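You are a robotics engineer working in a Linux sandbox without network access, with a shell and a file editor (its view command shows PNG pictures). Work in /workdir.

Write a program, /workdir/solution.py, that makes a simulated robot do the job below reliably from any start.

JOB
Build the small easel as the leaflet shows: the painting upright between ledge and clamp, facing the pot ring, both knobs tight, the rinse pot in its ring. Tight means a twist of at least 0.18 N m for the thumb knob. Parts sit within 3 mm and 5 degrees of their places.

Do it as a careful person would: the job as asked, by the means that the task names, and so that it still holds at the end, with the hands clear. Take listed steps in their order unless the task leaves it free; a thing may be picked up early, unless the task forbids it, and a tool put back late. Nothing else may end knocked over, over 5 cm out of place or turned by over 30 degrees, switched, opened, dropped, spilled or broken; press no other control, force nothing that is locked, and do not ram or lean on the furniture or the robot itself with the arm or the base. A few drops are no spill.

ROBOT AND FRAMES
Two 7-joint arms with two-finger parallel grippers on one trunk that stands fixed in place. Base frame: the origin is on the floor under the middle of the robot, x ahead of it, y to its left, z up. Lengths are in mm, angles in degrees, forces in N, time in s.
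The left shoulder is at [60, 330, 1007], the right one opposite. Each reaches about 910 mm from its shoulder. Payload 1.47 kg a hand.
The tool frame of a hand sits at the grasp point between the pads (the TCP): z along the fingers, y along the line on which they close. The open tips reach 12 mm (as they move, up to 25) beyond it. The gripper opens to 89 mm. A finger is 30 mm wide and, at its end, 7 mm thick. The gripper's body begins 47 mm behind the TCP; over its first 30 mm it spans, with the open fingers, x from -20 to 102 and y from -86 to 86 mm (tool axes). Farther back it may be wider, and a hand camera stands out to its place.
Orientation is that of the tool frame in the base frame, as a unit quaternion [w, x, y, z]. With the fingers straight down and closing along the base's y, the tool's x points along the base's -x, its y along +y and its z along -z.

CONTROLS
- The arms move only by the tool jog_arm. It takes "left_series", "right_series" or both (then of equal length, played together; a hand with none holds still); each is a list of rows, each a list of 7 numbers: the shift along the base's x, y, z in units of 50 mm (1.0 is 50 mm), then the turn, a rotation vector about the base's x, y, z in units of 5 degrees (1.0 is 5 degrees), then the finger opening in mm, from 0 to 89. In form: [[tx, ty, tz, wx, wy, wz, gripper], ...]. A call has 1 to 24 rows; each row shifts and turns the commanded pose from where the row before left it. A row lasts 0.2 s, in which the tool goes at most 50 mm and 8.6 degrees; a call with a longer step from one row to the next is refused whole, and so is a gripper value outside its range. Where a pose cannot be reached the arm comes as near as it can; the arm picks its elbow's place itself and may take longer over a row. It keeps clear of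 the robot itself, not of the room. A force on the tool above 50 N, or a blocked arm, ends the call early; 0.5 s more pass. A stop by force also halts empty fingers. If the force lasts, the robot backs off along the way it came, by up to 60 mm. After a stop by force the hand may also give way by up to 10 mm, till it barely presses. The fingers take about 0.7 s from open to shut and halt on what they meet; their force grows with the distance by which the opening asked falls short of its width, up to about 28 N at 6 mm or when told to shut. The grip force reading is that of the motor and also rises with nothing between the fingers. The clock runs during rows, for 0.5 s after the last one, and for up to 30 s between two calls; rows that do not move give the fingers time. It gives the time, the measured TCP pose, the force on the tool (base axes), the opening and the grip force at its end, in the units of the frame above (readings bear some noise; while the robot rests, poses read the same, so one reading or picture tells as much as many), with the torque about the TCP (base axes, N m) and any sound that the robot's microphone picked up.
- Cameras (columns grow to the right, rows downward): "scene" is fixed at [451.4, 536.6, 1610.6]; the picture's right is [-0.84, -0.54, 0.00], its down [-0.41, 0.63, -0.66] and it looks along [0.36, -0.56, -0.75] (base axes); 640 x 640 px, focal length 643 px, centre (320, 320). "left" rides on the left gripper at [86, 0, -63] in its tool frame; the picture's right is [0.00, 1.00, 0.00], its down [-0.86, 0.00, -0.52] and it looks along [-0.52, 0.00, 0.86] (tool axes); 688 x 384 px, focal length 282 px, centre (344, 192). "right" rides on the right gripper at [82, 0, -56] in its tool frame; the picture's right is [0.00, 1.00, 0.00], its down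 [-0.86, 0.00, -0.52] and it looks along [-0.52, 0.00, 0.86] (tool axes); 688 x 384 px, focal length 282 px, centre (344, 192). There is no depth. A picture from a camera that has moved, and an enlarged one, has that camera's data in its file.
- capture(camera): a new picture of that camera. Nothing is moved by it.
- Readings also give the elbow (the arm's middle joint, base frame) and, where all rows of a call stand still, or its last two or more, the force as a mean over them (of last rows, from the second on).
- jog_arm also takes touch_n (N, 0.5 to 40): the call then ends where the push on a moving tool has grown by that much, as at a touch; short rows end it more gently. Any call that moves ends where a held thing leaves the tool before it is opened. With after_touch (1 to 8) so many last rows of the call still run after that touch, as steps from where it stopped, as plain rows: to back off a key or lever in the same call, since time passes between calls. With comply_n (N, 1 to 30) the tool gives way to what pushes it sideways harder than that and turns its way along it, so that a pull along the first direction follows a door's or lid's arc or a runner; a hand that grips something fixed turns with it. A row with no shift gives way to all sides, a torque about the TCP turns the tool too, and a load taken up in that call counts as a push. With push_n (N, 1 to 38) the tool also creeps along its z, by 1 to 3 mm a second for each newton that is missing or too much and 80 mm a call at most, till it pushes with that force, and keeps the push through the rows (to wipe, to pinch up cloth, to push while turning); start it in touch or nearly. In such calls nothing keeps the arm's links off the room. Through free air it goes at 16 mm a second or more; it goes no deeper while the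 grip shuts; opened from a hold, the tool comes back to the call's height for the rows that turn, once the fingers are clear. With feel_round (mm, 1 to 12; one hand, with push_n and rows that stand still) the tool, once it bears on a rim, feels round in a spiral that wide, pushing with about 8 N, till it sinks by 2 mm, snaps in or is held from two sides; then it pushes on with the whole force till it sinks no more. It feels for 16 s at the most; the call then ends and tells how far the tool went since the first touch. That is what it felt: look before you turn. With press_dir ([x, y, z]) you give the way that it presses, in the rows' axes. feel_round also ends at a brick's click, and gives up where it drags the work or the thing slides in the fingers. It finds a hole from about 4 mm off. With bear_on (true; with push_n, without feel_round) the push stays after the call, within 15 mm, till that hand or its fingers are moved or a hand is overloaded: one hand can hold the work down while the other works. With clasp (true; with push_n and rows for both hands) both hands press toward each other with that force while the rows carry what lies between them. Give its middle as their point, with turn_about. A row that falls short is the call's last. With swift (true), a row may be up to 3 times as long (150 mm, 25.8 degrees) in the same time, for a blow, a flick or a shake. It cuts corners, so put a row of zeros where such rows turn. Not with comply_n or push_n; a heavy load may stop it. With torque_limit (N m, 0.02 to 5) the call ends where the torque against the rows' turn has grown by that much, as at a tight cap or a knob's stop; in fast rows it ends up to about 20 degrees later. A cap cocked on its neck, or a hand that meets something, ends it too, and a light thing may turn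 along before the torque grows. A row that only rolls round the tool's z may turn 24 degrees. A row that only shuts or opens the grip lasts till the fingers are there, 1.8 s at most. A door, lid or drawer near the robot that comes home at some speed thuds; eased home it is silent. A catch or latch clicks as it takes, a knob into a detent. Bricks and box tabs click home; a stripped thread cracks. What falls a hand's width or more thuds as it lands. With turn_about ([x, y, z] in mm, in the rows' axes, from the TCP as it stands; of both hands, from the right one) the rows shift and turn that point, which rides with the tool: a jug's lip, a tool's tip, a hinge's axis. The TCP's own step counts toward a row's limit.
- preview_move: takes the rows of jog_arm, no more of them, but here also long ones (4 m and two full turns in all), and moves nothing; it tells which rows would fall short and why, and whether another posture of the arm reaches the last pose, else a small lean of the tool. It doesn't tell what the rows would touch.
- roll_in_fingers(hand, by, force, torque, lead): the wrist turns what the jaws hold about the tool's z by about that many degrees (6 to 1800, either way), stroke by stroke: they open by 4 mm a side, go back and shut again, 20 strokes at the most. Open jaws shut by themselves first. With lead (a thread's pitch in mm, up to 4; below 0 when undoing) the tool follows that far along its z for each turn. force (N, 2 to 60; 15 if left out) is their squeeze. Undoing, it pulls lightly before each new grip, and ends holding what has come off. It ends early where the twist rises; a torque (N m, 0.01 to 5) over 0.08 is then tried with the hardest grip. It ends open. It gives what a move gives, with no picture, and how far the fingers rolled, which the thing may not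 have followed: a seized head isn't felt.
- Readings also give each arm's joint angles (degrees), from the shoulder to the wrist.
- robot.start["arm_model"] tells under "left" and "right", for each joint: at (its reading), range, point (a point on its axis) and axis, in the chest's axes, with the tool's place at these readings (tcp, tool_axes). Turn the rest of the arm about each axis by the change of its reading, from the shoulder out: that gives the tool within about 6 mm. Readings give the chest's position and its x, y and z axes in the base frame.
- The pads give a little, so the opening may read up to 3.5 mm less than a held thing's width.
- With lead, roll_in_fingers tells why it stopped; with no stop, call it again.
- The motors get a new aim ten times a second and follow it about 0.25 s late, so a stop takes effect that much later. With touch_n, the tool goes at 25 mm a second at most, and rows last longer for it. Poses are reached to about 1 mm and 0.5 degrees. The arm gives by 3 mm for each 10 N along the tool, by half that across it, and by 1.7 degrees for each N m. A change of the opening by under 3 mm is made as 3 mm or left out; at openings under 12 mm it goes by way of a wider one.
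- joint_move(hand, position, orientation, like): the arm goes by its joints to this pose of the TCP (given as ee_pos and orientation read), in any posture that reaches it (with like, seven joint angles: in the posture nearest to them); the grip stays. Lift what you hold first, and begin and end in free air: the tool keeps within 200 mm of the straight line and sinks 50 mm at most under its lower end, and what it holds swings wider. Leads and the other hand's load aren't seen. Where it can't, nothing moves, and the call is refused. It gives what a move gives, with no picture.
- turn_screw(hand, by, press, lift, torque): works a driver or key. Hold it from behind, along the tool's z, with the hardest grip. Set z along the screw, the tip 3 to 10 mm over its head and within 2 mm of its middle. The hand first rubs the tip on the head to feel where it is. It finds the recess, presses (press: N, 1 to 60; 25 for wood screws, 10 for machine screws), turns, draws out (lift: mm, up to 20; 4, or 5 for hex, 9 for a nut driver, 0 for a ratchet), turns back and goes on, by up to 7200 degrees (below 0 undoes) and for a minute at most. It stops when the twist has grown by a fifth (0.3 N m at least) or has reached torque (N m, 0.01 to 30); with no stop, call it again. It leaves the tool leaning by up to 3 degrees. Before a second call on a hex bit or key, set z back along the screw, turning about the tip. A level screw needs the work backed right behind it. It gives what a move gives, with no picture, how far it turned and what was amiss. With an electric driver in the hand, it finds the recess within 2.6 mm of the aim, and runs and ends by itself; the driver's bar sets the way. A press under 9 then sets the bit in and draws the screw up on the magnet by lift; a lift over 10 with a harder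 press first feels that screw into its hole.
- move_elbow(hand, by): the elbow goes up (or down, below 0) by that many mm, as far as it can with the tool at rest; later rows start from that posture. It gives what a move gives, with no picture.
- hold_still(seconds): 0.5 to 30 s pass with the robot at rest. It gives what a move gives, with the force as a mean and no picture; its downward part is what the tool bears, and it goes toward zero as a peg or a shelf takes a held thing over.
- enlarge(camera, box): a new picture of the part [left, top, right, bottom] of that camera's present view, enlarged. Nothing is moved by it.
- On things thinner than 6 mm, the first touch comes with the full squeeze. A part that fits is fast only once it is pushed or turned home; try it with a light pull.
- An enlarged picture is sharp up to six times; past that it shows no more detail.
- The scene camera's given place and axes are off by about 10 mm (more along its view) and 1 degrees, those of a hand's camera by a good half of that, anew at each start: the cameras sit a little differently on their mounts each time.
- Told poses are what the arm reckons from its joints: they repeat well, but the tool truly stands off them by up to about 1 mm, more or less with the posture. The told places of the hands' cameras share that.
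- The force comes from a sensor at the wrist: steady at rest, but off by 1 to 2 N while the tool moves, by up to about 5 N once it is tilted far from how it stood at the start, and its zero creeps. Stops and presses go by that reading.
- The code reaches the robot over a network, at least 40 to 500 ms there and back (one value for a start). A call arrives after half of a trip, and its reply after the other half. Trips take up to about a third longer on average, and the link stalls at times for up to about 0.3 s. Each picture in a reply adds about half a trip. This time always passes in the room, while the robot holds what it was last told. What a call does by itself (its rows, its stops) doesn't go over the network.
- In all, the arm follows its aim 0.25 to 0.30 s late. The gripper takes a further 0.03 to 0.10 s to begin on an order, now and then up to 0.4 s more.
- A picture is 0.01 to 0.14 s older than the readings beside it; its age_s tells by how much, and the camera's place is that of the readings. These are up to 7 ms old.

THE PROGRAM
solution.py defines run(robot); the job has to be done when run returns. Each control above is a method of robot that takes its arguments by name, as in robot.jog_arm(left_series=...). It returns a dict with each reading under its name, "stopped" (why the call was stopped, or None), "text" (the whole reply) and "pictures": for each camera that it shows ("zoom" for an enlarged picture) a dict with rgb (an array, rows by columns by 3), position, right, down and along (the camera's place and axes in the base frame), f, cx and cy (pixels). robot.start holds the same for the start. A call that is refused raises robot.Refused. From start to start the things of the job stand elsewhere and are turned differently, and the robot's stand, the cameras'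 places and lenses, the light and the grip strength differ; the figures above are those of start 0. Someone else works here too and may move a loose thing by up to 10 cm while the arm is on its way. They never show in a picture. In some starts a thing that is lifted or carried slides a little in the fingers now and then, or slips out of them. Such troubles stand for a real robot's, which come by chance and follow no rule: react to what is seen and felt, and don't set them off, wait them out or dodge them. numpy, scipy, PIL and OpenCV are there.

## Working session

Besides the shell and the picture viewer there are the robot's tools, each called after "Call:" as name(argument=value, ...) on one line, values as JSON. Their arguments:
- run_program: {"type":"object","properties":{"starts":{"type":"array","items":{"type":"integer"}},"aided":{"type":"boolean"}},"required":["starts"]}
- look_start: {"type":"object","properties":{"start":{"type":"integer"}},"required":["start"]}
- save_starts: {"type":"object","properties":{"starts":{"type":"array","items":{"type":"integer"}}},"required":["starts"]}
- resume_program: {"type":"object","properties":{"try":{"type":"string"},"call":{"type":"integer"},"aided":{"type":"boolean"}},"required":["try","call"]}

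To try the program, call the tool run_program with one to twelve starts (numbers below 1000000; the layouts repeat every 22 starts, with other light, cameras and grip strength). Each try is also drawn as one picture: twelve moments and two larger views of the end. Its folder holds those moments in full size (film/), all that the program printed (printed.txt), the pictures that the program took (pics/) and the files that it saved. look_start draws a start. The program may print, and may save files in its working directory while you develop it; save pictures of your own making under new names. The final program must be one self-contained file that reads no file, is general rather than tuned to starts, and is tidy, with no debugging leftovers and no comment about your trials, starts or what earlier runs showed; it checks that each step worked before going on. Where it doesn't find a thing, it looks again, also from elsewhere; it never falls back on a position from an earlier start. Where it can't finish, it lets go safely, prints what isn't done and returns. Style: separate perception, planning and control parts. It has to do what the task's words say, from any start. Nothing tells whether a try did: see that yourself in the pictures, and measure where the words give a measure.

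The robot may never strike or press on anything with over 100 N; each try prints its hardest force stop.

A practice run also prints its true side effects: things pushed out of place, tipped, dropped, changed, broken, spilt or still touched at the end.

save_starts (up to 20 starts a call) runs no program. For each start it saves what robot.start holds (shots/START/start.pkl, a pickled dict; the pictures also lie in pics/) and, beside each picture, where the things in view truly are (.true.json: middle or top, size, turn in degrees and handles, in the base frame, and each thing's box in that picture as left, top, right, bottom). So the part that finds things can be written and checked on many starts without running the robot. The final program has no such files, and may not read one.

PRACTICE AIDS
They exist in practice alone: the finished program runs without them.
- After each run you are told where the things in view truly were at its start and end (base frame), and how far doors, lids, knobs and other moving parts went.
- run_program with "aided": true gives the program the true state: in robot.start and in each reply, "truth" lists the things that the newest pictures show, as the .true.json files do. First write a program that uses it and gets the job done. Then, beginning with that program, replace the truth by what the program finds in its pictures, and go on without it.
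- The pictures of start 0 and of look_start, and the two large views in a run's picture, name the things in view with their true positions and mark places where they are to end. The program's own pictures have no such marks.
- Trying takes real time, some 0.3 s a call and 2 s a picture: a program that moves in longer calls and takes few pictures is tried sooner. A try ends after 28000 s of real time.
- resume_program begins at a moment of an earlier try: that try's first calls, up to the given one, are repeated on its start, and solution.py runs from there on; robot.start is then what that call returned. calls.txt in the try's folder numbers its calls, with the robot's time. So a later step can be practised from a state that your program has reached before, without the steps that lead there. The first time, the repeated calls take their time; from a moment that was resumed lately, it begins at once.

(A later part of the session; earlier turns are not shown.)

```bash
cd /workdir/runs; grep -E "^(#|!!|==|END|  REF)" 021_start23/log.txt | cut -c1-200 | head -120
```

```text
== find_missing call 25 t=35
# find_missing [] cpu 0.0
# survey edge 482.0 left [ 8.5 -0.7 -7.9  0.4  0.2 -0.2] right [ 1.3  0.5  0.1  0.  -0.3 -0.1] scene [ 4.8  4.3 -8.1 -0.2 -0.   0.7]
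#    base [655.4 -96.7 768.8] err [ 0.4  1.3 -0.2] yaw -89.1/-89.0 tilt 0.1/0
#    leaflet [1025.6  155.8  871.4]
#    ledge [756.7 144.4 750.5] err [0.7 1.4 0.5] yaw 9.3/9.0 tilt 0.1/0
#    clamp [ 662.9 -361.5  749.5] err [-0.1  0.5 -0.5] yaw 9.4/9.0 tilt 0.0/0
#    painting [ 818.5 -433.4  812.8] err [ 0.5  0.6 -0.2] yaw -99.0/-100.0 tilt 0.4/90
#    stand [ 818.3 -432.7  759.9] err [ 0.3  1.3 -0.1] yaw -99.0/-100.0 tilt 0.2/0
#    mast [685.2  59.6 747.9] err [ 0.2  1.6 -0.1] yaw -92.5/-92.0 tilt 90.0/90
#    rail [ 661.8 -455.7  746.6] err [-0.2  0.3 -0.4] yaw 161.6/-18.0 tilt 0.0/0
#    pot [731.9 256.3 765. ] err [ 0.9  2.3 -0. ] yaw -7.3/-86.0 tilt 0.0/0
#    mast [ 748.2 -258.7  747.8] err [ 0.2  0.3 -0.2] yaw -87.8/-88.0 tilt 90.0/90
#    spacer [596.6 207.7 752.9] err [ 0.6  1.7 -0.1] yaw 17.3/-72.0 tilt 0.1/0
#    knob [569.  135.2 748.9] err [ 1.   1.2 -0.1] yaw 6.5/-87.0 tilt 0.1/0
#    spacer [651.9 310.2 752.9] err [ 0.9  2.2 -0.1] yaw 11.6/-78.0 tilt 0.1/0
#    knob [798.7 256.4 748.8] err [ 1.7  1.4 -0.2] yaw -47.4/-56.0 tilt 0.0/0 cpu 51.7
== place_base call 25 t=35
# before_pick base [654.6 -97.3 768.6] err [-0.4  0.7 -0.4] yaw -88.9/-89.0 tilt 0.1/0 cpu 0.9
# between_fingers True bas:0.91/155 cpu 0.0
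# lower height 8.6 lateral [ 0.2 -0.3] cpu 0.0
# place_base True base [ 606.1 -117.2  768.4] err [ 0.1  0.8 -0.6] yaw 29.3/29.0 tilt 0.0/0 cpu 2.8
== mount mast 0 call 41 t=90
# next_move left [685.2  59.6 747.9] cost 2.2 table False hook None toolz [0.13, -0.0, -0.99] -> [0.85, 0.51, 0.13] cpu 0.7
# find_stud mast [685.1  59.5 748. ] err [0.1 1.5 0. ] yaw -92.5/-92.0 tilt 89.9/90 cpu 0.0
# before_pick mast [685.1  59.5 748. ] err [0.1 1.5 0. ] yaw -92.5/-92.0 tilt 89.9/90 cpu 0.9
# between_fingers True mas:1.00/36 cpu 0.0
# find_stud mast [628.3 -43.3 950. ] err [ 0.3  0.7 -0. ] yaw 29.2/-61.0 tilt 10.6/11 cpu 0.1
# before_placing mast [628.3 -43.3 950. ] err [ 0.3  0.7 -0. ] yaw 29.2/-61.0 tilt 10.6/11 | mas:0.12/51 cpu 0.7
# lower height 0.2 lateral [1.1 0.4] cpu 0.0
# work_down 0.1775081269726699 cpu 0.0
# after_placing True mast [633.6 -53.6 889.8] err [0.6 0.4 0.8] yaw 29.0/-61.0 tilt 10.8/11 | bas:0.94/417 mas:0.90/305 | 0  cpu 0.1
== mount mast 1 call 68 t=122
# next_move right [ 748.2 -258.7  747.8] cost 2.1 table False hook None toolz [-0.0, -0.0, -1.0] -> [-0.48, 0.86, -0.19] cpu 0.3
# find_stud mast [ 747.8 -259.2  747.8] err [-0.2 -0.2 -0.2] yaw -87.7/-88.0 tilt 90.0/90 cpu 0.1
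# before_pick mast [ 747.8 -259.2  747.8] err [-0.2 -0.2 -0.2] yaw -87.7/-88.0 tilt 90.0/90 cpu 1.0
# between_fingers True mas:0.99/38 cpu 0.0
# find_stud mast [530.9 -96.7 947.4] err [-0.1 -0.7 -0.6] yaw 119.1/30.0 tilt 11.4/12 cpu 0.1
# before_placing mast [530.9 -96.7 947.4] err [-0.1 -0.7 -0.6] yaw 119.1/30.0 tilt 11.4/12 | mas:0.11/44 cpu 0.8
# lower height -0.6 lateral [-0.7 -0.5] cpu 0.0
# work_down -0.5734916139292382 cpu 0.0
# after_placing True mast [ 537.9 -107.4  889.4] err [-0.1  0.6  0.4] yaw 28.9/29.0 tilt 10.7/11 | bas:0.95/459 mas:0.92/221 mas:0.89/187 | 0  cpu 0.2
== mount spacer 0 call 97 t=158
# next_move left [651.9 310.2 752.9] cost 1.8 table False hook None toolz [0.12, -0.6, -0.79] -> [0.37, -0.65, -0.66] cpu 0.7
# before_pick spacer [651.6 309.  752.8] err [ 0.6  1.  -0.2] yaw 11.5/-78.0 tilt 0.1/0 cpu 0.9
# between_fingers True spa:1.00/34 cpu 0.0
# before_placing spacer [ 619.1  -26.7 1050.1] err [0.1 0.3 1.1] yaw 29.2/-61.0 tilt 11.0/8 | bas:0.93/82 mas:0.86/171 mas:0.88/119 spa:0.65/78 cpu 0.6
# lower height 1.8 lateral [0.  0.3] cpu 0.0
# work_down 1.831110362307224 cpu 0.0
# after_placing True spacer [641.7 -67.4 807.4] err [ 0.7 -0.4  0.4] yaw 29.4/-61.0 tilt 11.0/10 | bas:0.97/273 mas:1.00/142 mas:0.79/141 spa:0.90/160 | 0  cpu 0.2
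== mount spacer 1 call 120 t=195
# next_move right [596.6 207.7 752.9] cost 1.9 table False hook None toolz [0.58, 0.18, -0.79] -> [0.37, -0.65, -0.67] cpu 0.5
# before_pick spacer [594.6 205.2 752.6] err [-1.4 -0.8 -0.4] yaw 18.2/-72.0 tilt 0.1/0 cpu 0.8
# between_fingers True spa:0.94/34 cpu 0.0
# before_placing spacer [ 523.   -81.4 1052.7] err [-0.   0.6 -0.3] yaw -60.6/-150.0 tilt 10.9/11 | bas:0.95/214 mas:0.85/272 mas:0.85/249 spa:0.94/70 spa:0.79/41 cpu 0.6
# lower height 1.5 lateral [-0.3  0.1] cpu 0.0
# work_down 1.467040787063827 cpu 0.0
# after_placing True spacer [ 545.2 -121.7  806.1] err [-0.8  0.3 -0.9] yaw 29.4/-151.0 tilt 10.8/10 | bas:0.98/315 mas:0.95/155 mas:0.85/135 spa:0.86/173 spa:0.82/165 | 0  cpu 0.2
== mount ledge 0 call 145 t=237
# next_move left [756.7 144.4 750.5] cost 5.4 table False hook None toolz [0.38, 0.06, -0.92] -> [0.42, 0.04, -0.91] cpu 0.6
# before_pick ledge [757.2 144.2 750.5] err [1.2 1.2 0.5] yaw 9.3/9.0 tilt 0.2/0 cpu 1.0
# between_fingers True led:0.98/158 cpu 0.0
# before_placing ledge [ 574.7  -62.2 1044.6] err [0.7 0.8 0.6] yaw 28.5/28.0 tilt 11.3/12 | bas:0.95/490 mas:0.93/186 mas:0.89/271 spa:0.91/134 spa:0.92/153 led:0.97/429 cpu 1.0
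# before_placing ledge [ 575.3  -60.2 1050.2] err [0.3 0.8 0.2] yaw 29.4/29.0 tilt 10.9/11 | bas:0.95/464 mas:0.93/207 mas:0.90/282 spa:0.91/133 spa:0.89/158 led:0.95/418 cpu 1.0
# lower height 1.4 lateral [-0.3  0.4] cpu 0.0
# work_down 1.4328157777615156 cpu 0.0
# after_placing True ledge [596.1 -97.2 832.2] err [ 1.1 -0.2  0.2] yaw 29.4/29.0 tilt 10.8/10 | bas:0.92/381 led:0.97/372 mas:0.95/139 mas:0.84/220 spa:0.76/32 spa:0.96/30 | 0  cpu 0.3
== mount painting 0 call 173 t=278
# next_move right [ 818.5 -433.4  812.8] cost 4.2 table False hook 44 toolz [0.26, 0.09, -0.96] -> [-0.02, -0.23, -0.97] cpu 6.6
# before_pick painting [ 818.3 -433.4  812.7] err [ 0.3  0.6 -0.3] yaw -99.8/-100.0 tilt 0.4/90 cpu 1.0
# between_fingers True pai:0.98/50 cpu 0.0
# before_placing painting [ 604.2 -110.9  934.8] err [0.2 0.1 0.8] yaw 29.3/29.0 tilt 11.0/79 | bas:0.97/290 led:0.99/347 mas:0.94/255 mas:0.93/181 spa:0.79/51 spa:0.90/44 pai:0.89/163 cpu 1.0
# before_placing painting [ 602.9 -112.   938.4] err [ 0.9 -0.   0.4] yaw 29.1/29.0 tilt 11.0/79 | bas:0.96/287 led:0.99/348 mas:0.96/255 mas:0.92/183 spa:0.83/51 spa:0.87/44 pai:0.91/165 cpu 0.9
# lower height 0.9 lateral [0.4 0.5] cpu 0.0
# work_down 0.867852604162603 cpu 0.0
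# after_placing True painting [593.5 -94.1 900.1] err [ 0.5 -0.1 -0.9] yaw 29.5/29.0 tilt 11.2/79 | bas:0.94/302 led:1.00/276 pai:0.96/209 mas:0.96/224 mas:0.91/215 spa:0.77/52 spa:0.92/44 | 0 pai[-0.
== mount clamp 0 call 201 t=320
# next_move right [ 662.9 -361.5  749.5] cost 1.2 table False hook None toolz [0.0, -0.0, -1.0] -> [0.09, -0.16, -0.98] cpu 0.3
# before_pick clamp [ 662.8 -362.1  749.2] err [-0.2 -0.1 -0.8] yaw 9.5/9.0 tilt 0.1/0 cpu 0.9
# between_fingers True cla:0.92/101 cpu 0.0
# before_placing clamp [ 575.5  -60.3 1050.3] err [0.5 0.7 0.3] yaw 29.4/29.0 tilt 11.0/11 | bas:0.90/191 led:0.98/226 pai:0.91/201 mas:0.89/210 mas:0.88/200 spa:0.95/30 spa:0.96/37 cla:0.98/322 cpu 1
# lower height -6.2 lateral [ 0.7 -0. ] cpu 0.0
# work_down -6.200318368742786 cpu 0.0
# after_placing True clamp [583.1 -74.7 966.2] err [1.1 0.3 0.2] yaw 29.3/29.0 tilt 19.2/19 | bas:0.93/221 led:0.99/196 cla:0.97/350 pai:0.93/135 mas:0.95/263 mas:0.88/221 spa:0.96/30 spa:0.92/37 | 0 
# inspect [] | bas:0.91/238 led:0.97/316 cla:0.97/372 pai:0.96/176 mas:0.96/249 mas:0.94/248 spa:0.66/60 spa:0.68/57 | cla[-0.5 -0.4  0.1 -7.9 -0.2 -0.2] pai[-0.4 -0.2  0.   0.5 -0.2  0.1]
#    clamp [582.8 -73.7 965.8] err [ 0.8  1.3 -0.2] yaw 29.3/29.0 tilt 18.7/19 painting [594.2 -93.9 900. ] err [ 1.2  0.1 -1. ] yaw 29.6/29.0 tilt 10.4/80 cpu 1.1
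# nudge ((0, -7, 100), array([0., 1., 0.]), (25, 40, 55), 2.5, 2.5) cpu 0.3
# nudge ((0, -31.7, 20), array([ 0.,  1., -1.]), (0,), 3, 4) cpu 0.2
# inspect [] | bas:0.95/270 led:1.00/287 cla:0.98/385 pai:0.87/179 mas:0.89/247 mas:0.94/259 spa:0.68/57 spa:0.69/47 | cla[ 0.   1.   0.1  0.1 -0.1 -0.1] pai[-0.2  1.1  0.1 -0.2 -0.2  0.4]
#    clamp [582.9 -72.4 965.6] err [ 0.9  1.6 -0.4] yaw 29.3/29.0 tilt 10.8/11 painting [594.1 -92.8 899.8] err [ 1.1  1.2 -0.2] yaw 29.8/29.0 tilt 11.1/79 cpu 1.1
== mount rail 0 call 248 t=386
# next_move right [ 661.8 -455.7  746.6] cost 1.7 table False hook None toolz [-0.0, -0.0, -1.0] -> [0.09, -0.17, -0.98] cpu 0.4
# before_pick rail [ 661.9 -455.9  746.5] err [-0.1  0.1 -0.5] yaw 161.7/-18.0 tilt 0.0/0 cpu 0.9
# between_fingers True rai:0.76/73 cpu 0.0
# before_placing rail [ 573.   -53.7 1044.9] err [ 1.   0.3 -0.1] yaw -150.6/29.0 tilt 11.5/12 | bas:0.97/153 led:0.97/164 cla:0.96/274 pai:0.97/127 mas:0.89/181 mas:0.88/197 spa:0.78/30 spa:0.93/21 r
# lower height -0.2 lateral [-0.5 -0. ] cpu 0.0
# work_down -0.2323640437742729 cpu 0.0
# after_placing True rail [ 576.   -61.6 1001.9] err [-0.   0.4 -0.1] yaw 29.4/29.0 tilt 10.7/11 | bas:0.97/160 led:0.99/122 cla:0.92/256 pai:0.98/110 mas:0.79/98 rai:0.96/275 mas:0.84/122 spa:0.93/21
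== mount knob 0 call 271 t=416
# next_move left [569.  135.2 748.9] cost 2.0 table False hook None toolz [0.0, -0.0, -1.0] -> [0.09, -0.17, -0.98] cpu 1.4
# before_pick knob [569.3 134.7 748.9] err [ 1.3  0.7 -0.1] yaw 6.5/-87.0 tilt 0.1/0 cpu 0.7
# between_fingers True kno:0.42/52 cpu 0.0
# before_placing knob [ 619.5  -27.3 1046.5] err [0.5 0.7 0.5] yaw 29.3/-64.0 tilt 10.9/10 | bas:0.91/210 led:0.98/126 cla:0.87/193 pai:0.96/112 mas:0.92/88 rai:0.92/201 mas:0.89/27 spa:1.00/11 spa:0.
# lower height 7.9 lateral [ 0.8 -0.4] cpu 0.0
# lower height 7.9 lateral [ 0.  -0.2] cpu 0.0
# lower height 8.1 lateral [ 0.4 -0.1] cpu 0.0
# lower height 7.8 lateral [-0.4 -1. ] cpu 0.0
# lower height 8.1 lateral [ 0.1 -0.2] cpu 0.0
# lower height 5.0 lateral [-0.3 -0.2] cpu 0.0
# feel_for_stud True cpu 0.1
# tighten True cpu 0.2
# after_placing True knob [ 622.5  -30.8 1018. ] err [0.5 1.2 1. ] yaw 29.5/-88.0 tilt 10.9/11 | bas:0.96/136 led:0.96/81 cla:0.94/158 pai:0.90/48 mas:0.91/32 rai:0.91/162 mas:1.00/9 spa:0.00/0 kno:0.
# inspect [] | bas:0.96/361 led:0.97/332 cla:0.94/318 pai:0.88/205 mas:0.89/35 rai:0.93/213 mas:0.84/84 spa:0.59/34 kno:0.78/97 spa:0.61/36 | cla[ 0.8 -0.3  0.  -9.1 -0.1  0. ] pai[-0.9 -1.2  0.1  1.2
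#    clamp [583.9 -73.5 966.5] err [0.9 0.5 0.5] yaw 29.4/29.0 tilt 19.9/19 painting [594.3 -95.3 900.8] err [ 1.3  0.7 -0.2] yaw 29.8/29.0 tilt 9.6/80 cpu 1.3
# nudge ((0, -7, 100), array([0., 1., 0.]), (25, 40, 55), 2.5, 2.5) cpu 0.4
# nudge ((0, -31.7, 20), array([ 0.,  1., -1.]), (0,), 3, 4) cpu 0.2
# inspect [] | bas:0.84/221 led:0.97/286 cla:0.96/326 pai:0.89/204 mas:0.95/67 rai:0.95/289 mas:0.88/123 spa:0.68/51 kno:0.76/170 spa:0.74/38 | cla[ 0.6  0.5  0.1 -0.5 -0.1 -0. ] pai[-0.6  1.   0.1 -0
#    clamp [582.5 -72.8 965.8] err [ 0.5  0.2 -0.2] yaw 29.4/29.0 tilt 11.6/11 painting [592.9 -93.5 900. ] err [ 0.9  0.5 -1. ] yaw 29.5/29.0 tilt 11.1/79 cpu 1.3
== mount knob 1 call 332 t=655
# next_move left [798.7 256.4 748.8] cost 2.1 table True hook None toolz [0.26, -0.01, -0.97] -> [-0.16, -0.21, -0.97] cpu 1.5
```

```bash
cd /workdir/runs; awk '/== mount knob 1/{f=1} f' 021_start23/log.txt | grep -v capture | cut -c1-250 | head -50
```

```text
== mount knob 1 call 332 t=655
# next_move left [798.7 256.4 748.8] cost 2.1 table True hook None toolz [0.26, -0.01, -0.97] -> [-0.16, -0.21, -0.97] cpu 1.5
  333 joint l [ 5. 47.  2. 70. -3. 48.  5.] dq1 t=660 p [783.3, 256.8, 865.5] F [-0.2, -0.3, -0.3] g 44.4  
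  334 joint l [ 5. 52.  2. 67. -3. 46.  5.] dq1 t=661 p [793.1, 256.7, 826.0] F [0.2, -0.2, -0.5] g 44.4  
  335 jog_a l (1, [0.0, 0.0, 0.0, 0.0, 0.0, 0.0, 51.0])   t=662 p [793.4, 256.7, 826.9] F [0.0, 0.1, -0.7] g 51.2  
# before_pick knob [798.2 256.  748.8] err [ 1.2  1.  -0.2] yaw -47.4/-56.0 tilt 0.0/0 cpu 0.7
  338 jog_a l (4, [-0.5, -0.4, -55.1, -0.2, 0.2, -0.0, 51.0]) touch_n=8   t=666 p [792.7, 255.7, 771.3] F [0.1, -0.2, -0.4] g 51.2  
# between_fingers True kno:0.51/50 cpu 0.0
  340 jog_a l (1, [0.0, 0.0, 0.0, 0.0, 0.0, 0.0, 0.0])   t=668 p [792.7, 255.7, 771.4] F [0.0, -0.3, -0.4] g 29.2  
  341 jog_a l (6, [0.2, 0.6, 55.4, 0.1, -0.2, 0.0, 0.0])   t=670 p [793.2, 256.7, 826.9] F [-0.1, -0.3, -0.9] g 29.2  
  342 joint l [ -3.  27.  -0.  80.   5.  59. -18.] dq1 t=672 p [724.7, 357.4, 995.8] F [-0.1, -0.3, -0.6] g 29.2  
  343 joint l [  14.   30.   16.  102.    9.   52. -105.] dq0 t=676 p [534.9, 24.9, 826.9] F [-1.0, 0.4, -0.3] g 29.2  
  344 jog_a l (3, [0.5, -0.5, -25.4, 0.0, -0.1, -0.1, 0.0])   t=677 p [536.7, 24.2, 801.7] F [-1.1, 0.1, 0.0] g 29.2  
  345 jog_a l (2, [-1.3, 0.2, -38.2, -0.1, -0.1, -0.1, 0.0]) touch_n=6.0   t=679 p [535.3, 25.3, 771.5] F [-1.0, 0.5, 0.2] g 29.2 STOP stopped in row 2 (left hand): the force on the tool changed by as much as was asked; the commanded pose now li 
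# lower height 0.0 lateral [-0.1 -0.7] cpu 0.0
  346 jog_a l (1, [0.0, 0.0, 0.0, 0.0, 0.0, 0.0, 51.0])   t=680 p [535.0, 23.6, 771.4] F [-1.0, 0.5, -0.1] g 51.2  
  347 jog_a l (5, [0.0, 0.0, 55.0, 0.0, 0.0, 0.0, 51.0])   t=682 p [534.4, 24.3, 826.3] F [-1.2, 0.5, -0.5] g 51.2  
== mount knob 1 call 347 t=682
# next_move left [532.  20. 749.] cost 1.6 table False hook None toolz [-0.0, -0.0, -1.0] -> [0.09, -0.16, -0.98] cpu 1.1
  348 joint r [ -45.   39.   30.   95.   61.  106. -128.] dq0 t=685 p [558.0, -275.4, 1032.3] F [-0.8, 0.1, -0.6] g 0.0  
  349 joint l [ 10.  18.   1. 117.  30.  63. -48.] dq1 t=688 p [482.1, 153.5, 840.5] F [-2.0, 0.4, -0.7] g 51.2  
  350 joint l [ 35.  28.  -2. 104.   1.  48.  40.] dq0 t=690 p [532.6, 19.9, 823.2] F [-0.5, 0.1, 0.3] g 51.2  
  351 jog_a l (1, [0.0, 0.0, 0.0, 0.0, 0.0, 0.0, 51.0])   t=691 p [532.3, 20.0, 823.3] F [-0.5, 0.4, 0.2] g 51.2  
# before_pick knob [533.1  21.4 748.9] err [ 1.1  0.4 -0.1] yaw -172.6/178.0 tilt 0.0/0 cpu 0.7
  354 jog_a l (4, [0.8, 1.4, -54.7, -0.2, -0.0, 0.1, 51.0]) touch_n=8   t=695 p [532.8, 21.4, 769.4] F [-0.4, 0.4, 0.0] g 51.2  
# between_fingers True kno:0.40/52 cpu 0.0
  356 jog_a l (1, [0.0, 0.0, 0.0, 0.0, 0.0, 0.0, 0.0])   t=697 p [532.9, 21.3, 769.3] F [-0.5, 0.3, 0.0] g 29.2  
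  357 jog_a l (6, [0.2, 0.1, 54.3, 0.2, 0.2, -0.0, 0.0])   t=699 p [532.9, 21.3, 823.5] F [-0.1, 0.4, -0.2] g 29.2  
  358 joint l [ 31.  16. -11.  99.   7.  63.  32.] dq1 t=700 p [580.3, 117.9, 958.5] F [-0.3, 0.7, -0.3] g 28.4  
  359 joint l [37. 10. -6. 87.  6. 74. 58.] dq5 t=702 p [541.7, 29.7, 1066.1] F [-1.8, -1.1, 1.0] g 0.0 STOP stopped (left hand): the held thing left the tool; the commanded pose is now the measured one ['heard: thud']
!! Trouble: the knob slipped out of the left hand 
== recover knob 1 call 359 t=702
  360 jog_a l (1, [0.0, 0.0, 0.0, 0.0, 0.0, 0.0, 43.2])   t=703 p [543.5, 32.5, 1063.5] F [-0.4, -0.2, -0.3] g 43.2  ['heard: thud, thud']
  361 joint l [ 81. -13.  15. 123. -62.  85. 110.] dq3 t=705 p [231.0, -76.5, 1129.2] F [0.7, -1.6, -2.1] g 43.2  
  362 enlarge left
  363 joint r [ -45.  -37.   -2.  141.   60.   98. -110.] dq0 t=708 p [375.1, -343.5, 1136.6] F [-0.7, -0.3, -0.3] g 0.0  
  364 enlarge right
  365 enlarge scene
# find_on_easel knob 1 None cpu 1.0
== find_missing [ 543.5   26.9 1045.9] call 365 t=708
  366 joint l [ 55.   6.  10. 126. -59.  64. 155.] dq5 t=711 p [400.9, -7.8, 927.4] F [1.1, -1.1, -1.0] g 43.2  
  368 joint r [ -17.   -9.   17.  129.   58.   69. -142.] dq0 t=713 p [486.7, -158.7, 1016.1] F [-0.3, -0.6, -0.5] g 0.0  
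  370 enlarge scene
  371 joint l [ 32.  -9.  15. 125. -52.  67.  75.] dq3 t=718 p [479.4, 108.0, 1047.4] F [0.9, -1.3, -0.7] g 43.2  
  373 joint r [-50. -30.   4. 145.  59.  53. -63.] dq4 t=721 p [432.3, -526.3, 1051.4] F [-0.4, -0.2, -0.7] g 0.0  
  375 joint l [ 46. -18.   8. 137. -57.  40.  58.] dq2 t=722 p [414.2, -6.0, 1046.6] F [0.5, -1.5, -1.6] g 43.2  
  377 joint r [-50.  -3.  28. 129.  62.  59. -82.] dq4 t=725 p [551.0, -362.5, 982.5] F [-1.0, -0.5, -0.2] g 0.0  
  380 joint l [ -11.   13.   -6.  117. -105.  -33.   47.] dq2 t=732 p [618.2, 305.8, 977.3] F [0.0, -1.7, -2.0] g 43.2  
  382 joint r [ 32.  26. -10.  82. -48.  68.  65.] dq1 t=737 p [705.4, -218.1, 1050.8] F [-0.7, 0.2, -0.7] g 0.0  
  384 joint l [ 25.   9. -11. 122. -81.  -2. 112.] dq2 t=740 p [624.5, 105.4, 971.2] F [0.6, -1.4, -2.3] g 43.2  
```

View /workdir/runs/021_start23/film.png

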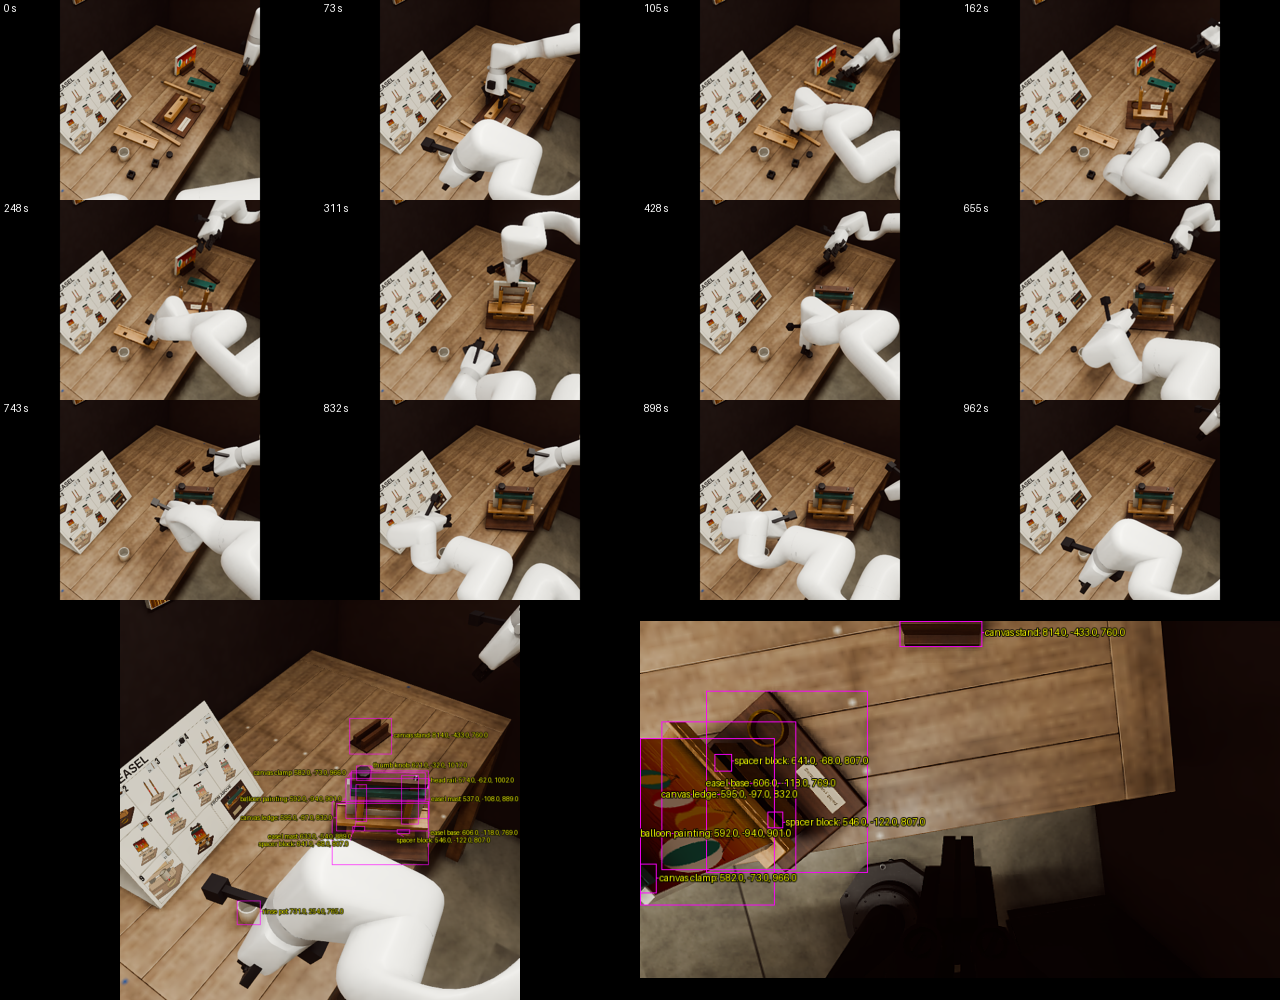

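```bash
cd /workdir/dev; cat rp.py; cat src/20_robot.py src/25_world.py
```

```text
# replay of recorded tries
import sys,glob,pickle,numpy as np,cv2,time
sys.path.insert(0,'/workdir/dev')
exec(open('/workdir/dev/sol.py').read()+open('/workdir/dev/dbg.py').read())
def load(run):
    d=glob.glob(f'/workdir/runs/{run}')[0]; f=open(d+'/rec.pkl','rb'); calls={}; states=[]
    while True:
        try: x=pickle.load(f)
        except Exception: break
        if x[0]=='call': calls[x[1]]=x[2:]
        else: states.append(x[1:])
    files=sorted(glob.glob(d+'/pics/*.png')); later=[p for p in files if not p.split('/')[-1].startswith('000')]
    need=[(n,c) for n in sorted(calls) if n>min(calls) for c in calls[n][2]['pictures']]
    later=later[-len(need):] if len(later)>len(need) and min(calls)>0 else later
    paths=dict(zip(need,later)); paths.update({(0,c):f'{d}/pics/000_{c}.png' for c in('scene','left','right')})
    return calls,states,paths
class Replay:
    class Refused(Exception): pass
    def __init__(s,rec,n): s.calls,_,s.paths=rec; s.n=n; s.truth=[]; s.start=s.reply(n) if n==0 else s.calls[n][2]
    def reply(s,n):
        r=dict(s.calls[n][2]); r['pictures']={c:{**p,'rgb':cv2.imread(s.paths[n,c])[...,::-1]} for c,p in r['pictures'].items()}
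        if r['pictures'] and r.get('truth'): s.truth=[(n,t) for t in flat_truth(r['truth'])]+[(k,t) for k,t in s.truth if k>n-3]
        return r
    def __getattr__(s,name):
        def call(**k):
            s.n+=1; assert s.calls[s.n][0]==name,(s.n,s.calls[s.n][0],name); return s.reply(s.n)
        return call
def at(rec,name,n):
    """job, robot and arguments at the entry of a recorded method"""
    n,_,args,st=min((x for x in rec[1] if x[1]==name),key=lambda x:abs(x[0]-n))
    R=Replay(rec,n); j=job_from(pickle.loads(pickle.dumps(st)),R)
    return j,R,[j.world.arms[v] if k=='arm' else j.world.things[v] if k=='thing' else [j.world.things[i] for i in v] if k=='things' else v for k,v in args]
def spy(j):
    views=[]; w,c=j.eyes.whole,j.eyes.close_up
    def keep(f):
        def g(*a):
            v=f(*a)
            if v not in views: views.append(v)
            return v
        return g
    j.eyes.whole,j.eyes.close_up=keep(w),keep(c); return views
def draw(v,things,scale=1):
    im=cv2.resize(v.rgb.astype(np.uint8),None,fx=scale,fy=scale,interpolation=cv2.INTER_CUBIC)
    for t in things:
        scr=[b for o in things if o is not t for b in solids_of(o.shape,o.T)]
        seen=in_sight(v,t.shape,t.T,scr)
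        for u in v.project(outline(t.shape.edges[seen],t.T,v.T[:3,3])[0])[0]:
            u=(u+.5)*scale; cv2.circle(im,(int(u[0]),int(u[1])),1,(0,255,0),-1)
    return im
def montage(ims,n,path,size=None):
    if size: ims=[cv2.resize(i,(int(i.shape[1]*size/i.shape[0]),size),interpolation=cv2.INTER_AREA) for i in ims]
    rows=[np.hstack([np.pad(i,((0,max(x.shape[0] for x in ims[k:k+n])-i.shape[0]),(0,0),(0,0))) for i in ims[k:k+n]]) for k in range(0,len(ims),n)]
    W=max(r.shape[1] for r in rows); cv2.imwrite(path,np.vstack([np.pad(r,((0,0),(0,W-r.shape[1]),(0,0))) for r in rows])[...,::-1])
def pics(rec,ns,path='/tmp/a.png',n=3,size=384): montage([cv2.imread(p)[...,::-1] for (k,c),p in rec[2].items() if k in ns],n,path,size)
def save_state(rec,name,n,path='/workdir/dev/st.pkl'):
    n,_,args,st=min((x for x in rec[1] if x[1]==name),key=lambda x:abs(x[0]-n)); pickle.dump((n,st),open(path,'wb')); return n
# ======================================================================================
# Robot model: kinematics and the room that an arm takes up
# ======================================================================================
HANDS = ("left", "right")
OTHER = dict(left="right", right="left")
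JOINT_LOW = np.array([-175, -116, -175, -3, -175, -95, -175.])
JOINT_HIGH = np.array([175, 118, 175, 181, 175, 178, 175.])
EASY_LOW = np.array([-100, -60, -90, 40, -150, -70, -150.])      # postures that are preferred
EASY_HIGH = np.array([100, 85, 90, 145, 150, 105, 150.])
LINKS = np.array([[0, 0, 0], [0, 0, 293], [52.5, 0, 0], [-77.5, 0, 342.5], [0, 0, 0],
                  [-76, 0, 97], [0, 0, 149.8]])
LINK_BALLS = np.array([     # joint, place in its frame, radius; the links bow to one side
    [1, 0, 0, 0, 70], [1, 0, 30, 100, 70], [1, 0, 0, 215, 68], [3, 0, -15, 0, 66], [3, 0, 75, 0, 54],
    [3, -25, 85, 55, 42], [3, -55, 65, 115, 42], [3, -77, -5, 105, 52], [3, -77, 10, 160, 52],
    [4, 0, 0, -135, 52], [4, 0, 50, -90, 38], [4, 0, 70, -45, 34], [4, 0, 50, 0, 50],
    [5, 0, -22, 0, 54], [5, -60, 0, 0, 52]])
TOOL_AXES = np.diag([-1., -1, 1])
FULL_GAP = 89.


def about(axis, radians):
    """Rotation matrices about the y (1) or z (2) axis."""
    i, j = (axis + 1) % 3, (axis + 2) % 3
    R = np.zeros(np.shape(radians) + (3, 3))
    R[..., i, i] = R[..., j, j] = np.cos(radians)
    R[..., j, i] = np.sin(radians)
    R[..., i, j] = -R[..., j, i]
    R[..., axis, axis] = 1
    return R


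def finger_tip(gap):
    """How far the finger tips reach beyond the TCP at this opening."""
    return np.sqrt(55. ** 2 - (gap / 2 - 9) ** 2) - 30


def finger_boxes(gap):
    tip, y = finger_tip(gap), gap / 2
    return [box((-x, side * y0, z0), (x, side * y1, z1)) for side in (-1, 1)
            for x, y0, y1, z0, z1 in ((16, y, y + 7, tip - 42, tip),
                                      (10, y + 7, y + 14, tip - 42, tip - 9),
                                      (16, y + 2, y + 24, -55, tip - 40),
                                      (8, y + 20, max(y + 44, 60), -85, tip - 50))]


class Arm:
    """One arm with its hand and camera: its model and its last known state."""

    def __init__(self, name, model, chest, lens):
        self.name = name
        self.shoulder = np.add(chest, model["point"][0])
        self.sense = np.sign(model["axis"][0][2])    # the arms are mirror images
        self.told_lens = lens       # camera pose in the tool frame, as told
        self.lens_error = np.eye(4)
        self.q = self.T = self.force = None
        self.gap = FULL_GAP
        self.held = self.in_hand = self.held_gap = None     # a thing, its pose in the tool frame

    @property
    def lens(self):
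        return self.told_lens @ self.lens_error

    def lost_hold(self):
        """Whether the fingers have shut past the width of what they held."""
        return self.held is not None and self.gap < self.held_gap - 4

    def forward(self, q):
        """Tool poses, and the joints' points and frames, for joint angles (..., 7)."""
        q = np.radians(q)
        R, p = np.eye(3), np.broadcast_to(self.shoulder, q.shape[:-1] + (3,))
        points, frames = [], []
        for j in range(7):
            R = R @ (about(1, q[..., j]) if j % 2 else about(2, self.sense * q[..., j]))
            points.append(p)
            frames.append(R)
            p = p + R @ LINKS[j]
        T = np.zeros(q.shape[:-1] + (4, 4))
        T[..., :3, :3], T[..., :3, 3], T[..., 3, 3] = R @ TOOL_AXES, p, 1
        return T, np.stack(points, -2), np.stack(frames, -3)

    def inverse(self, T):
        """Postures that reach the tool pose T, one set for each angle of the last joint."""
        q7 = np.radians(np.arange(-170, 171, 2.5))
        R6 = T[:3, :3] @ TOOL_AXES @ about(2, -self.sense * q7)
        reach = T[:3, 3] - R6 @ (LINKS[5] + LINKS[6]) - self.shoulder
        upper, fore = LINKS[1] + LINKS[2], LINKS[3]
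        bend = ((reach ** 2).sum(1) - upper @ upper - fore @ fore) / (2 * norm(upper) * norm(fore))
        ok = np.abs(bend) < 1
        q7, R6, reach = q7[ok], R6[ok], reach[ok]
        q4 = np.arccos(bend[ok]) + np.arctan2(upper[0], upper[2]) - np.arctan2(fore[0], fore[2])
        in6 = np.einsum("nij,ni->nj", R6, reach)
        lean = (about(1, -q4) @ upper + fore)[:, 2] / np.hypot(in6[:, 0], in6[:, 2])
        found = []
        for wrist, shoulder in itertools.product((1, -1), repeat=2):
            q6 = np.arctan2(-in6[:, 0], in6[:, 2]) + wrist * np.arccos(np.clip(lean, -1, 1))
            R5 = R6 @ about(1, -q6)
            in5 = np.einsum("nij,ni->nj", R5, reach)
            q5 = np.arctan2(in5[:, 1], -in5[:, 0])
            R3 = R5 @ about(2, -q5) @ about(1, -q4)
            q1 = np.arctan2(shoulder * R3[:, 1, 2], shoulder * R3[:, 0, 2])
            q2 = shoulder * np.arccos(np.clip(R3[:, 2, 2], -1, 1))
            q3 = np.arctan2(shoulder * R3[:, 2, 1], -shoulder * R3[:, 2, 0])
            s = self.sense
            q = np.degrees(np.stack([s * q1, q2, s * q3, q4, s * q5, q6, q7], 1))
            q[:, 5] = (q[:, 5] + 180) % 360 - 180
            found.append(q[(np.abs(lean) <= 1) & ((q > JOINT_LOW) & (q < JOINT_HIGH)).all(1)])
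        return np.concatenate(found)

    def follow(self, q, goal, rounds=4):
        """Moves postures (n, 7) by the least change to a nearby pose; also tells which arrive."""
        for k in range(rounds + 1):
            T, points, frames = self.forward(q)
            D = goal[:3, :3] @ T[:, :3, :3].transpose(0, 2, 1)
            spin = (D - D.transpose(0, 2, 1))[:, (2, 0, 1), (1, 2, 0)] / 2
            error = np.c_[(goal[:3, 3] - T[:, :3, 3]) / 300, spin]
            if k == rounds:
                return q, norm(error, axis=1) < .004
            axes = np.stack([frames[:, j, :, 1] if j % 2 else self.sense * frames[:, j, :, 2]
                             for j in range(7)], 1)
            J = np.concatenate([np.cross(axes, T[:, None, :3, 3] - points) / 300, axes], 2)
            gain = np.linalg.solve(J.transpose(0, 2, 1) @ J + 1e-3 * np.eye(6), error[..., None])
            q = q + np.degrees(J @ gain)[..., 0]

    def hand_balls(self, gap):
        """Balls (x, y, z, radius) that cover the hand, in the tool frame."""
        tip, y = finger_tip(gap), gap / 2
        balls = []
        for s in (-1, 1):
            balls += [(x, s * (y + 3.5), tip - z, 3.5)
                      for x in (-12.5, -4, 4, 12.5) for z in (3.5, 12, 22, 34)]
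            balls += [(x, s * (y + 8), tip - z, 6) for x in (-5, 5) for z in (15, 26)]
            balls += [(0, s * (y + 14), tip - 46, 16), (0, s * (y + 28), tip - 62, 14),
                      (0, s * max(y + 30, 46), -68, 13), (0, s * 26, -70, 25),
                      (0, s * 20, -98, 31), (0, s * 12, -130, 39), (0, s * 12, -168, 42)]
            balls += [(13 * s, v, -57, 10) for v in (-40, -20, 0, 20, 40)]
            balls += [(-42, 7 * s, z, 14) for z in (-94, -112)]
        camera = apply(self.lens, (0, 0, -20))
        balls += [(*camera, 22), (0, 0, -205, 46), (0, 0, -240, 52)]
        balls += [(*(camera + t * (np.array([35, 0, -125]) - camera)), 9) for t in (.4, .6, .8)]
        return np.array(balls, float)

    def link_balls(self, q):
        """Balls (..., n, 4) that cover the arm from the shoulder to the wrist."""
        _, points, frames = self.forward(q)
        joint, offset = LINK_BALLS[:, 0].astype(int), LINK_BALLS[:, 1:4] * [1, -self.sense, 1]
        centres = points[..., joint, :] + (frames[..., joint, :, :] @ offset[..., None])[..., 0]
        radii = np.broadcast_to(LINK_BALLS[:, 4:], centres.shape[:-1] + (1,))
        return np.concatenate([centres, radii], -1)

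    def load_balls(self):
        """The hand and what it holds, in the tool frame."""
        hand = self.hand_balls(self.gap)
        return np.vstack([hand, carried(self.in_hand, self.held.shape.balls)]) if self.held else hand

    def balls(self):
        """The arm, its hand and what it holds, where they now are."""
        return np.vstack([self.link_balls(self.q), carried(self.T, self.load_balls())])


class World:
    """What the program believes about the arms, the table and the things on it."""

    def __init__(self, arms):
        self.arms = arms
        self.things = []
        self.table_edge = 480.
        self.unseen = [box((470, -700, TABLE_Z), (1500, 600, TABLE_Z + 150)),
                       box((790, -700, TABLE_Z), (1500, 600, TABLE_Z + 300))]
        self.lens_errors = {camera: np.eye(4) for camera in HANDS + ("scene",)}
        self.table_colours = {}

    def all(self, kind):
        return [thing for thing in self.things if thing.kind == kind]

    def one(self, kind):
        return self.all(kind)[0]

    def seated(self, kind, number):
        return next((thing for thing in self.all(kind) if thing.place == number), None)

    def standing(self, without=()):
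        """The things that no hand holds."""
        held = [arm.held for arm in self.arms.values()]
        return [thing for thing in self.things if thing not in held and thing not in without]

    def missing(self):
        """The kinds of the kit's parts that are not found, in the kit's groups."""
        groups = [[kind for k, kind in enumerate(kinds) if kinds[:k + 1].count(kind) > len(self.all(kind))]
                  for kinds in KIT]
        return [kinds for kinds in groups if kinds]

    def boxes(self, without=()):
        """Boxes round all that a hand has to keep off."""
        table = box((self.table_edge - 15, -1000, TABLE_Z - 300), (1500, 1000, TABLE_Z))
        trunk = box((-250, -420, 0), (150, 420, 980))
        bounds = [box((-250, -1000, 0), (1500, -670, 2000)), box((400, 650, 0), (1500, 1000, 1100))]
        things = [b for thing in self.standing(without) for b in thing.boxes()]
        return [table, trunk] + bounds + self.unseen + things

    def solids(self, without=()):
        """Boxes that can hide a thing from a camera."""
        return [(thing.T @ B, half) for thing in self.things if thing not in without
                for B, half in thing.shape.solids]

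    def robot_screens(self, camera):
        """Boxes and balls for the parts of the robot that can block a camera's view."""
        boxes, balls = [], []
        for arm in self.arms.values():
            boxes += [(arm.T @ B, half + 1) for B, half in finger_boxes(arm.gap)]
            body = arm.hand_balls(arm.gap)
            body = body[(body[:, 2] < -50) & ((body[:, 0] < 30) | (arm.name != camera))]
            balls += [carried(arm.T, body), arm.link_balls(arm.q) + [0, 0, 0, 12]]
        return boxes, np.vstack(balls)
```

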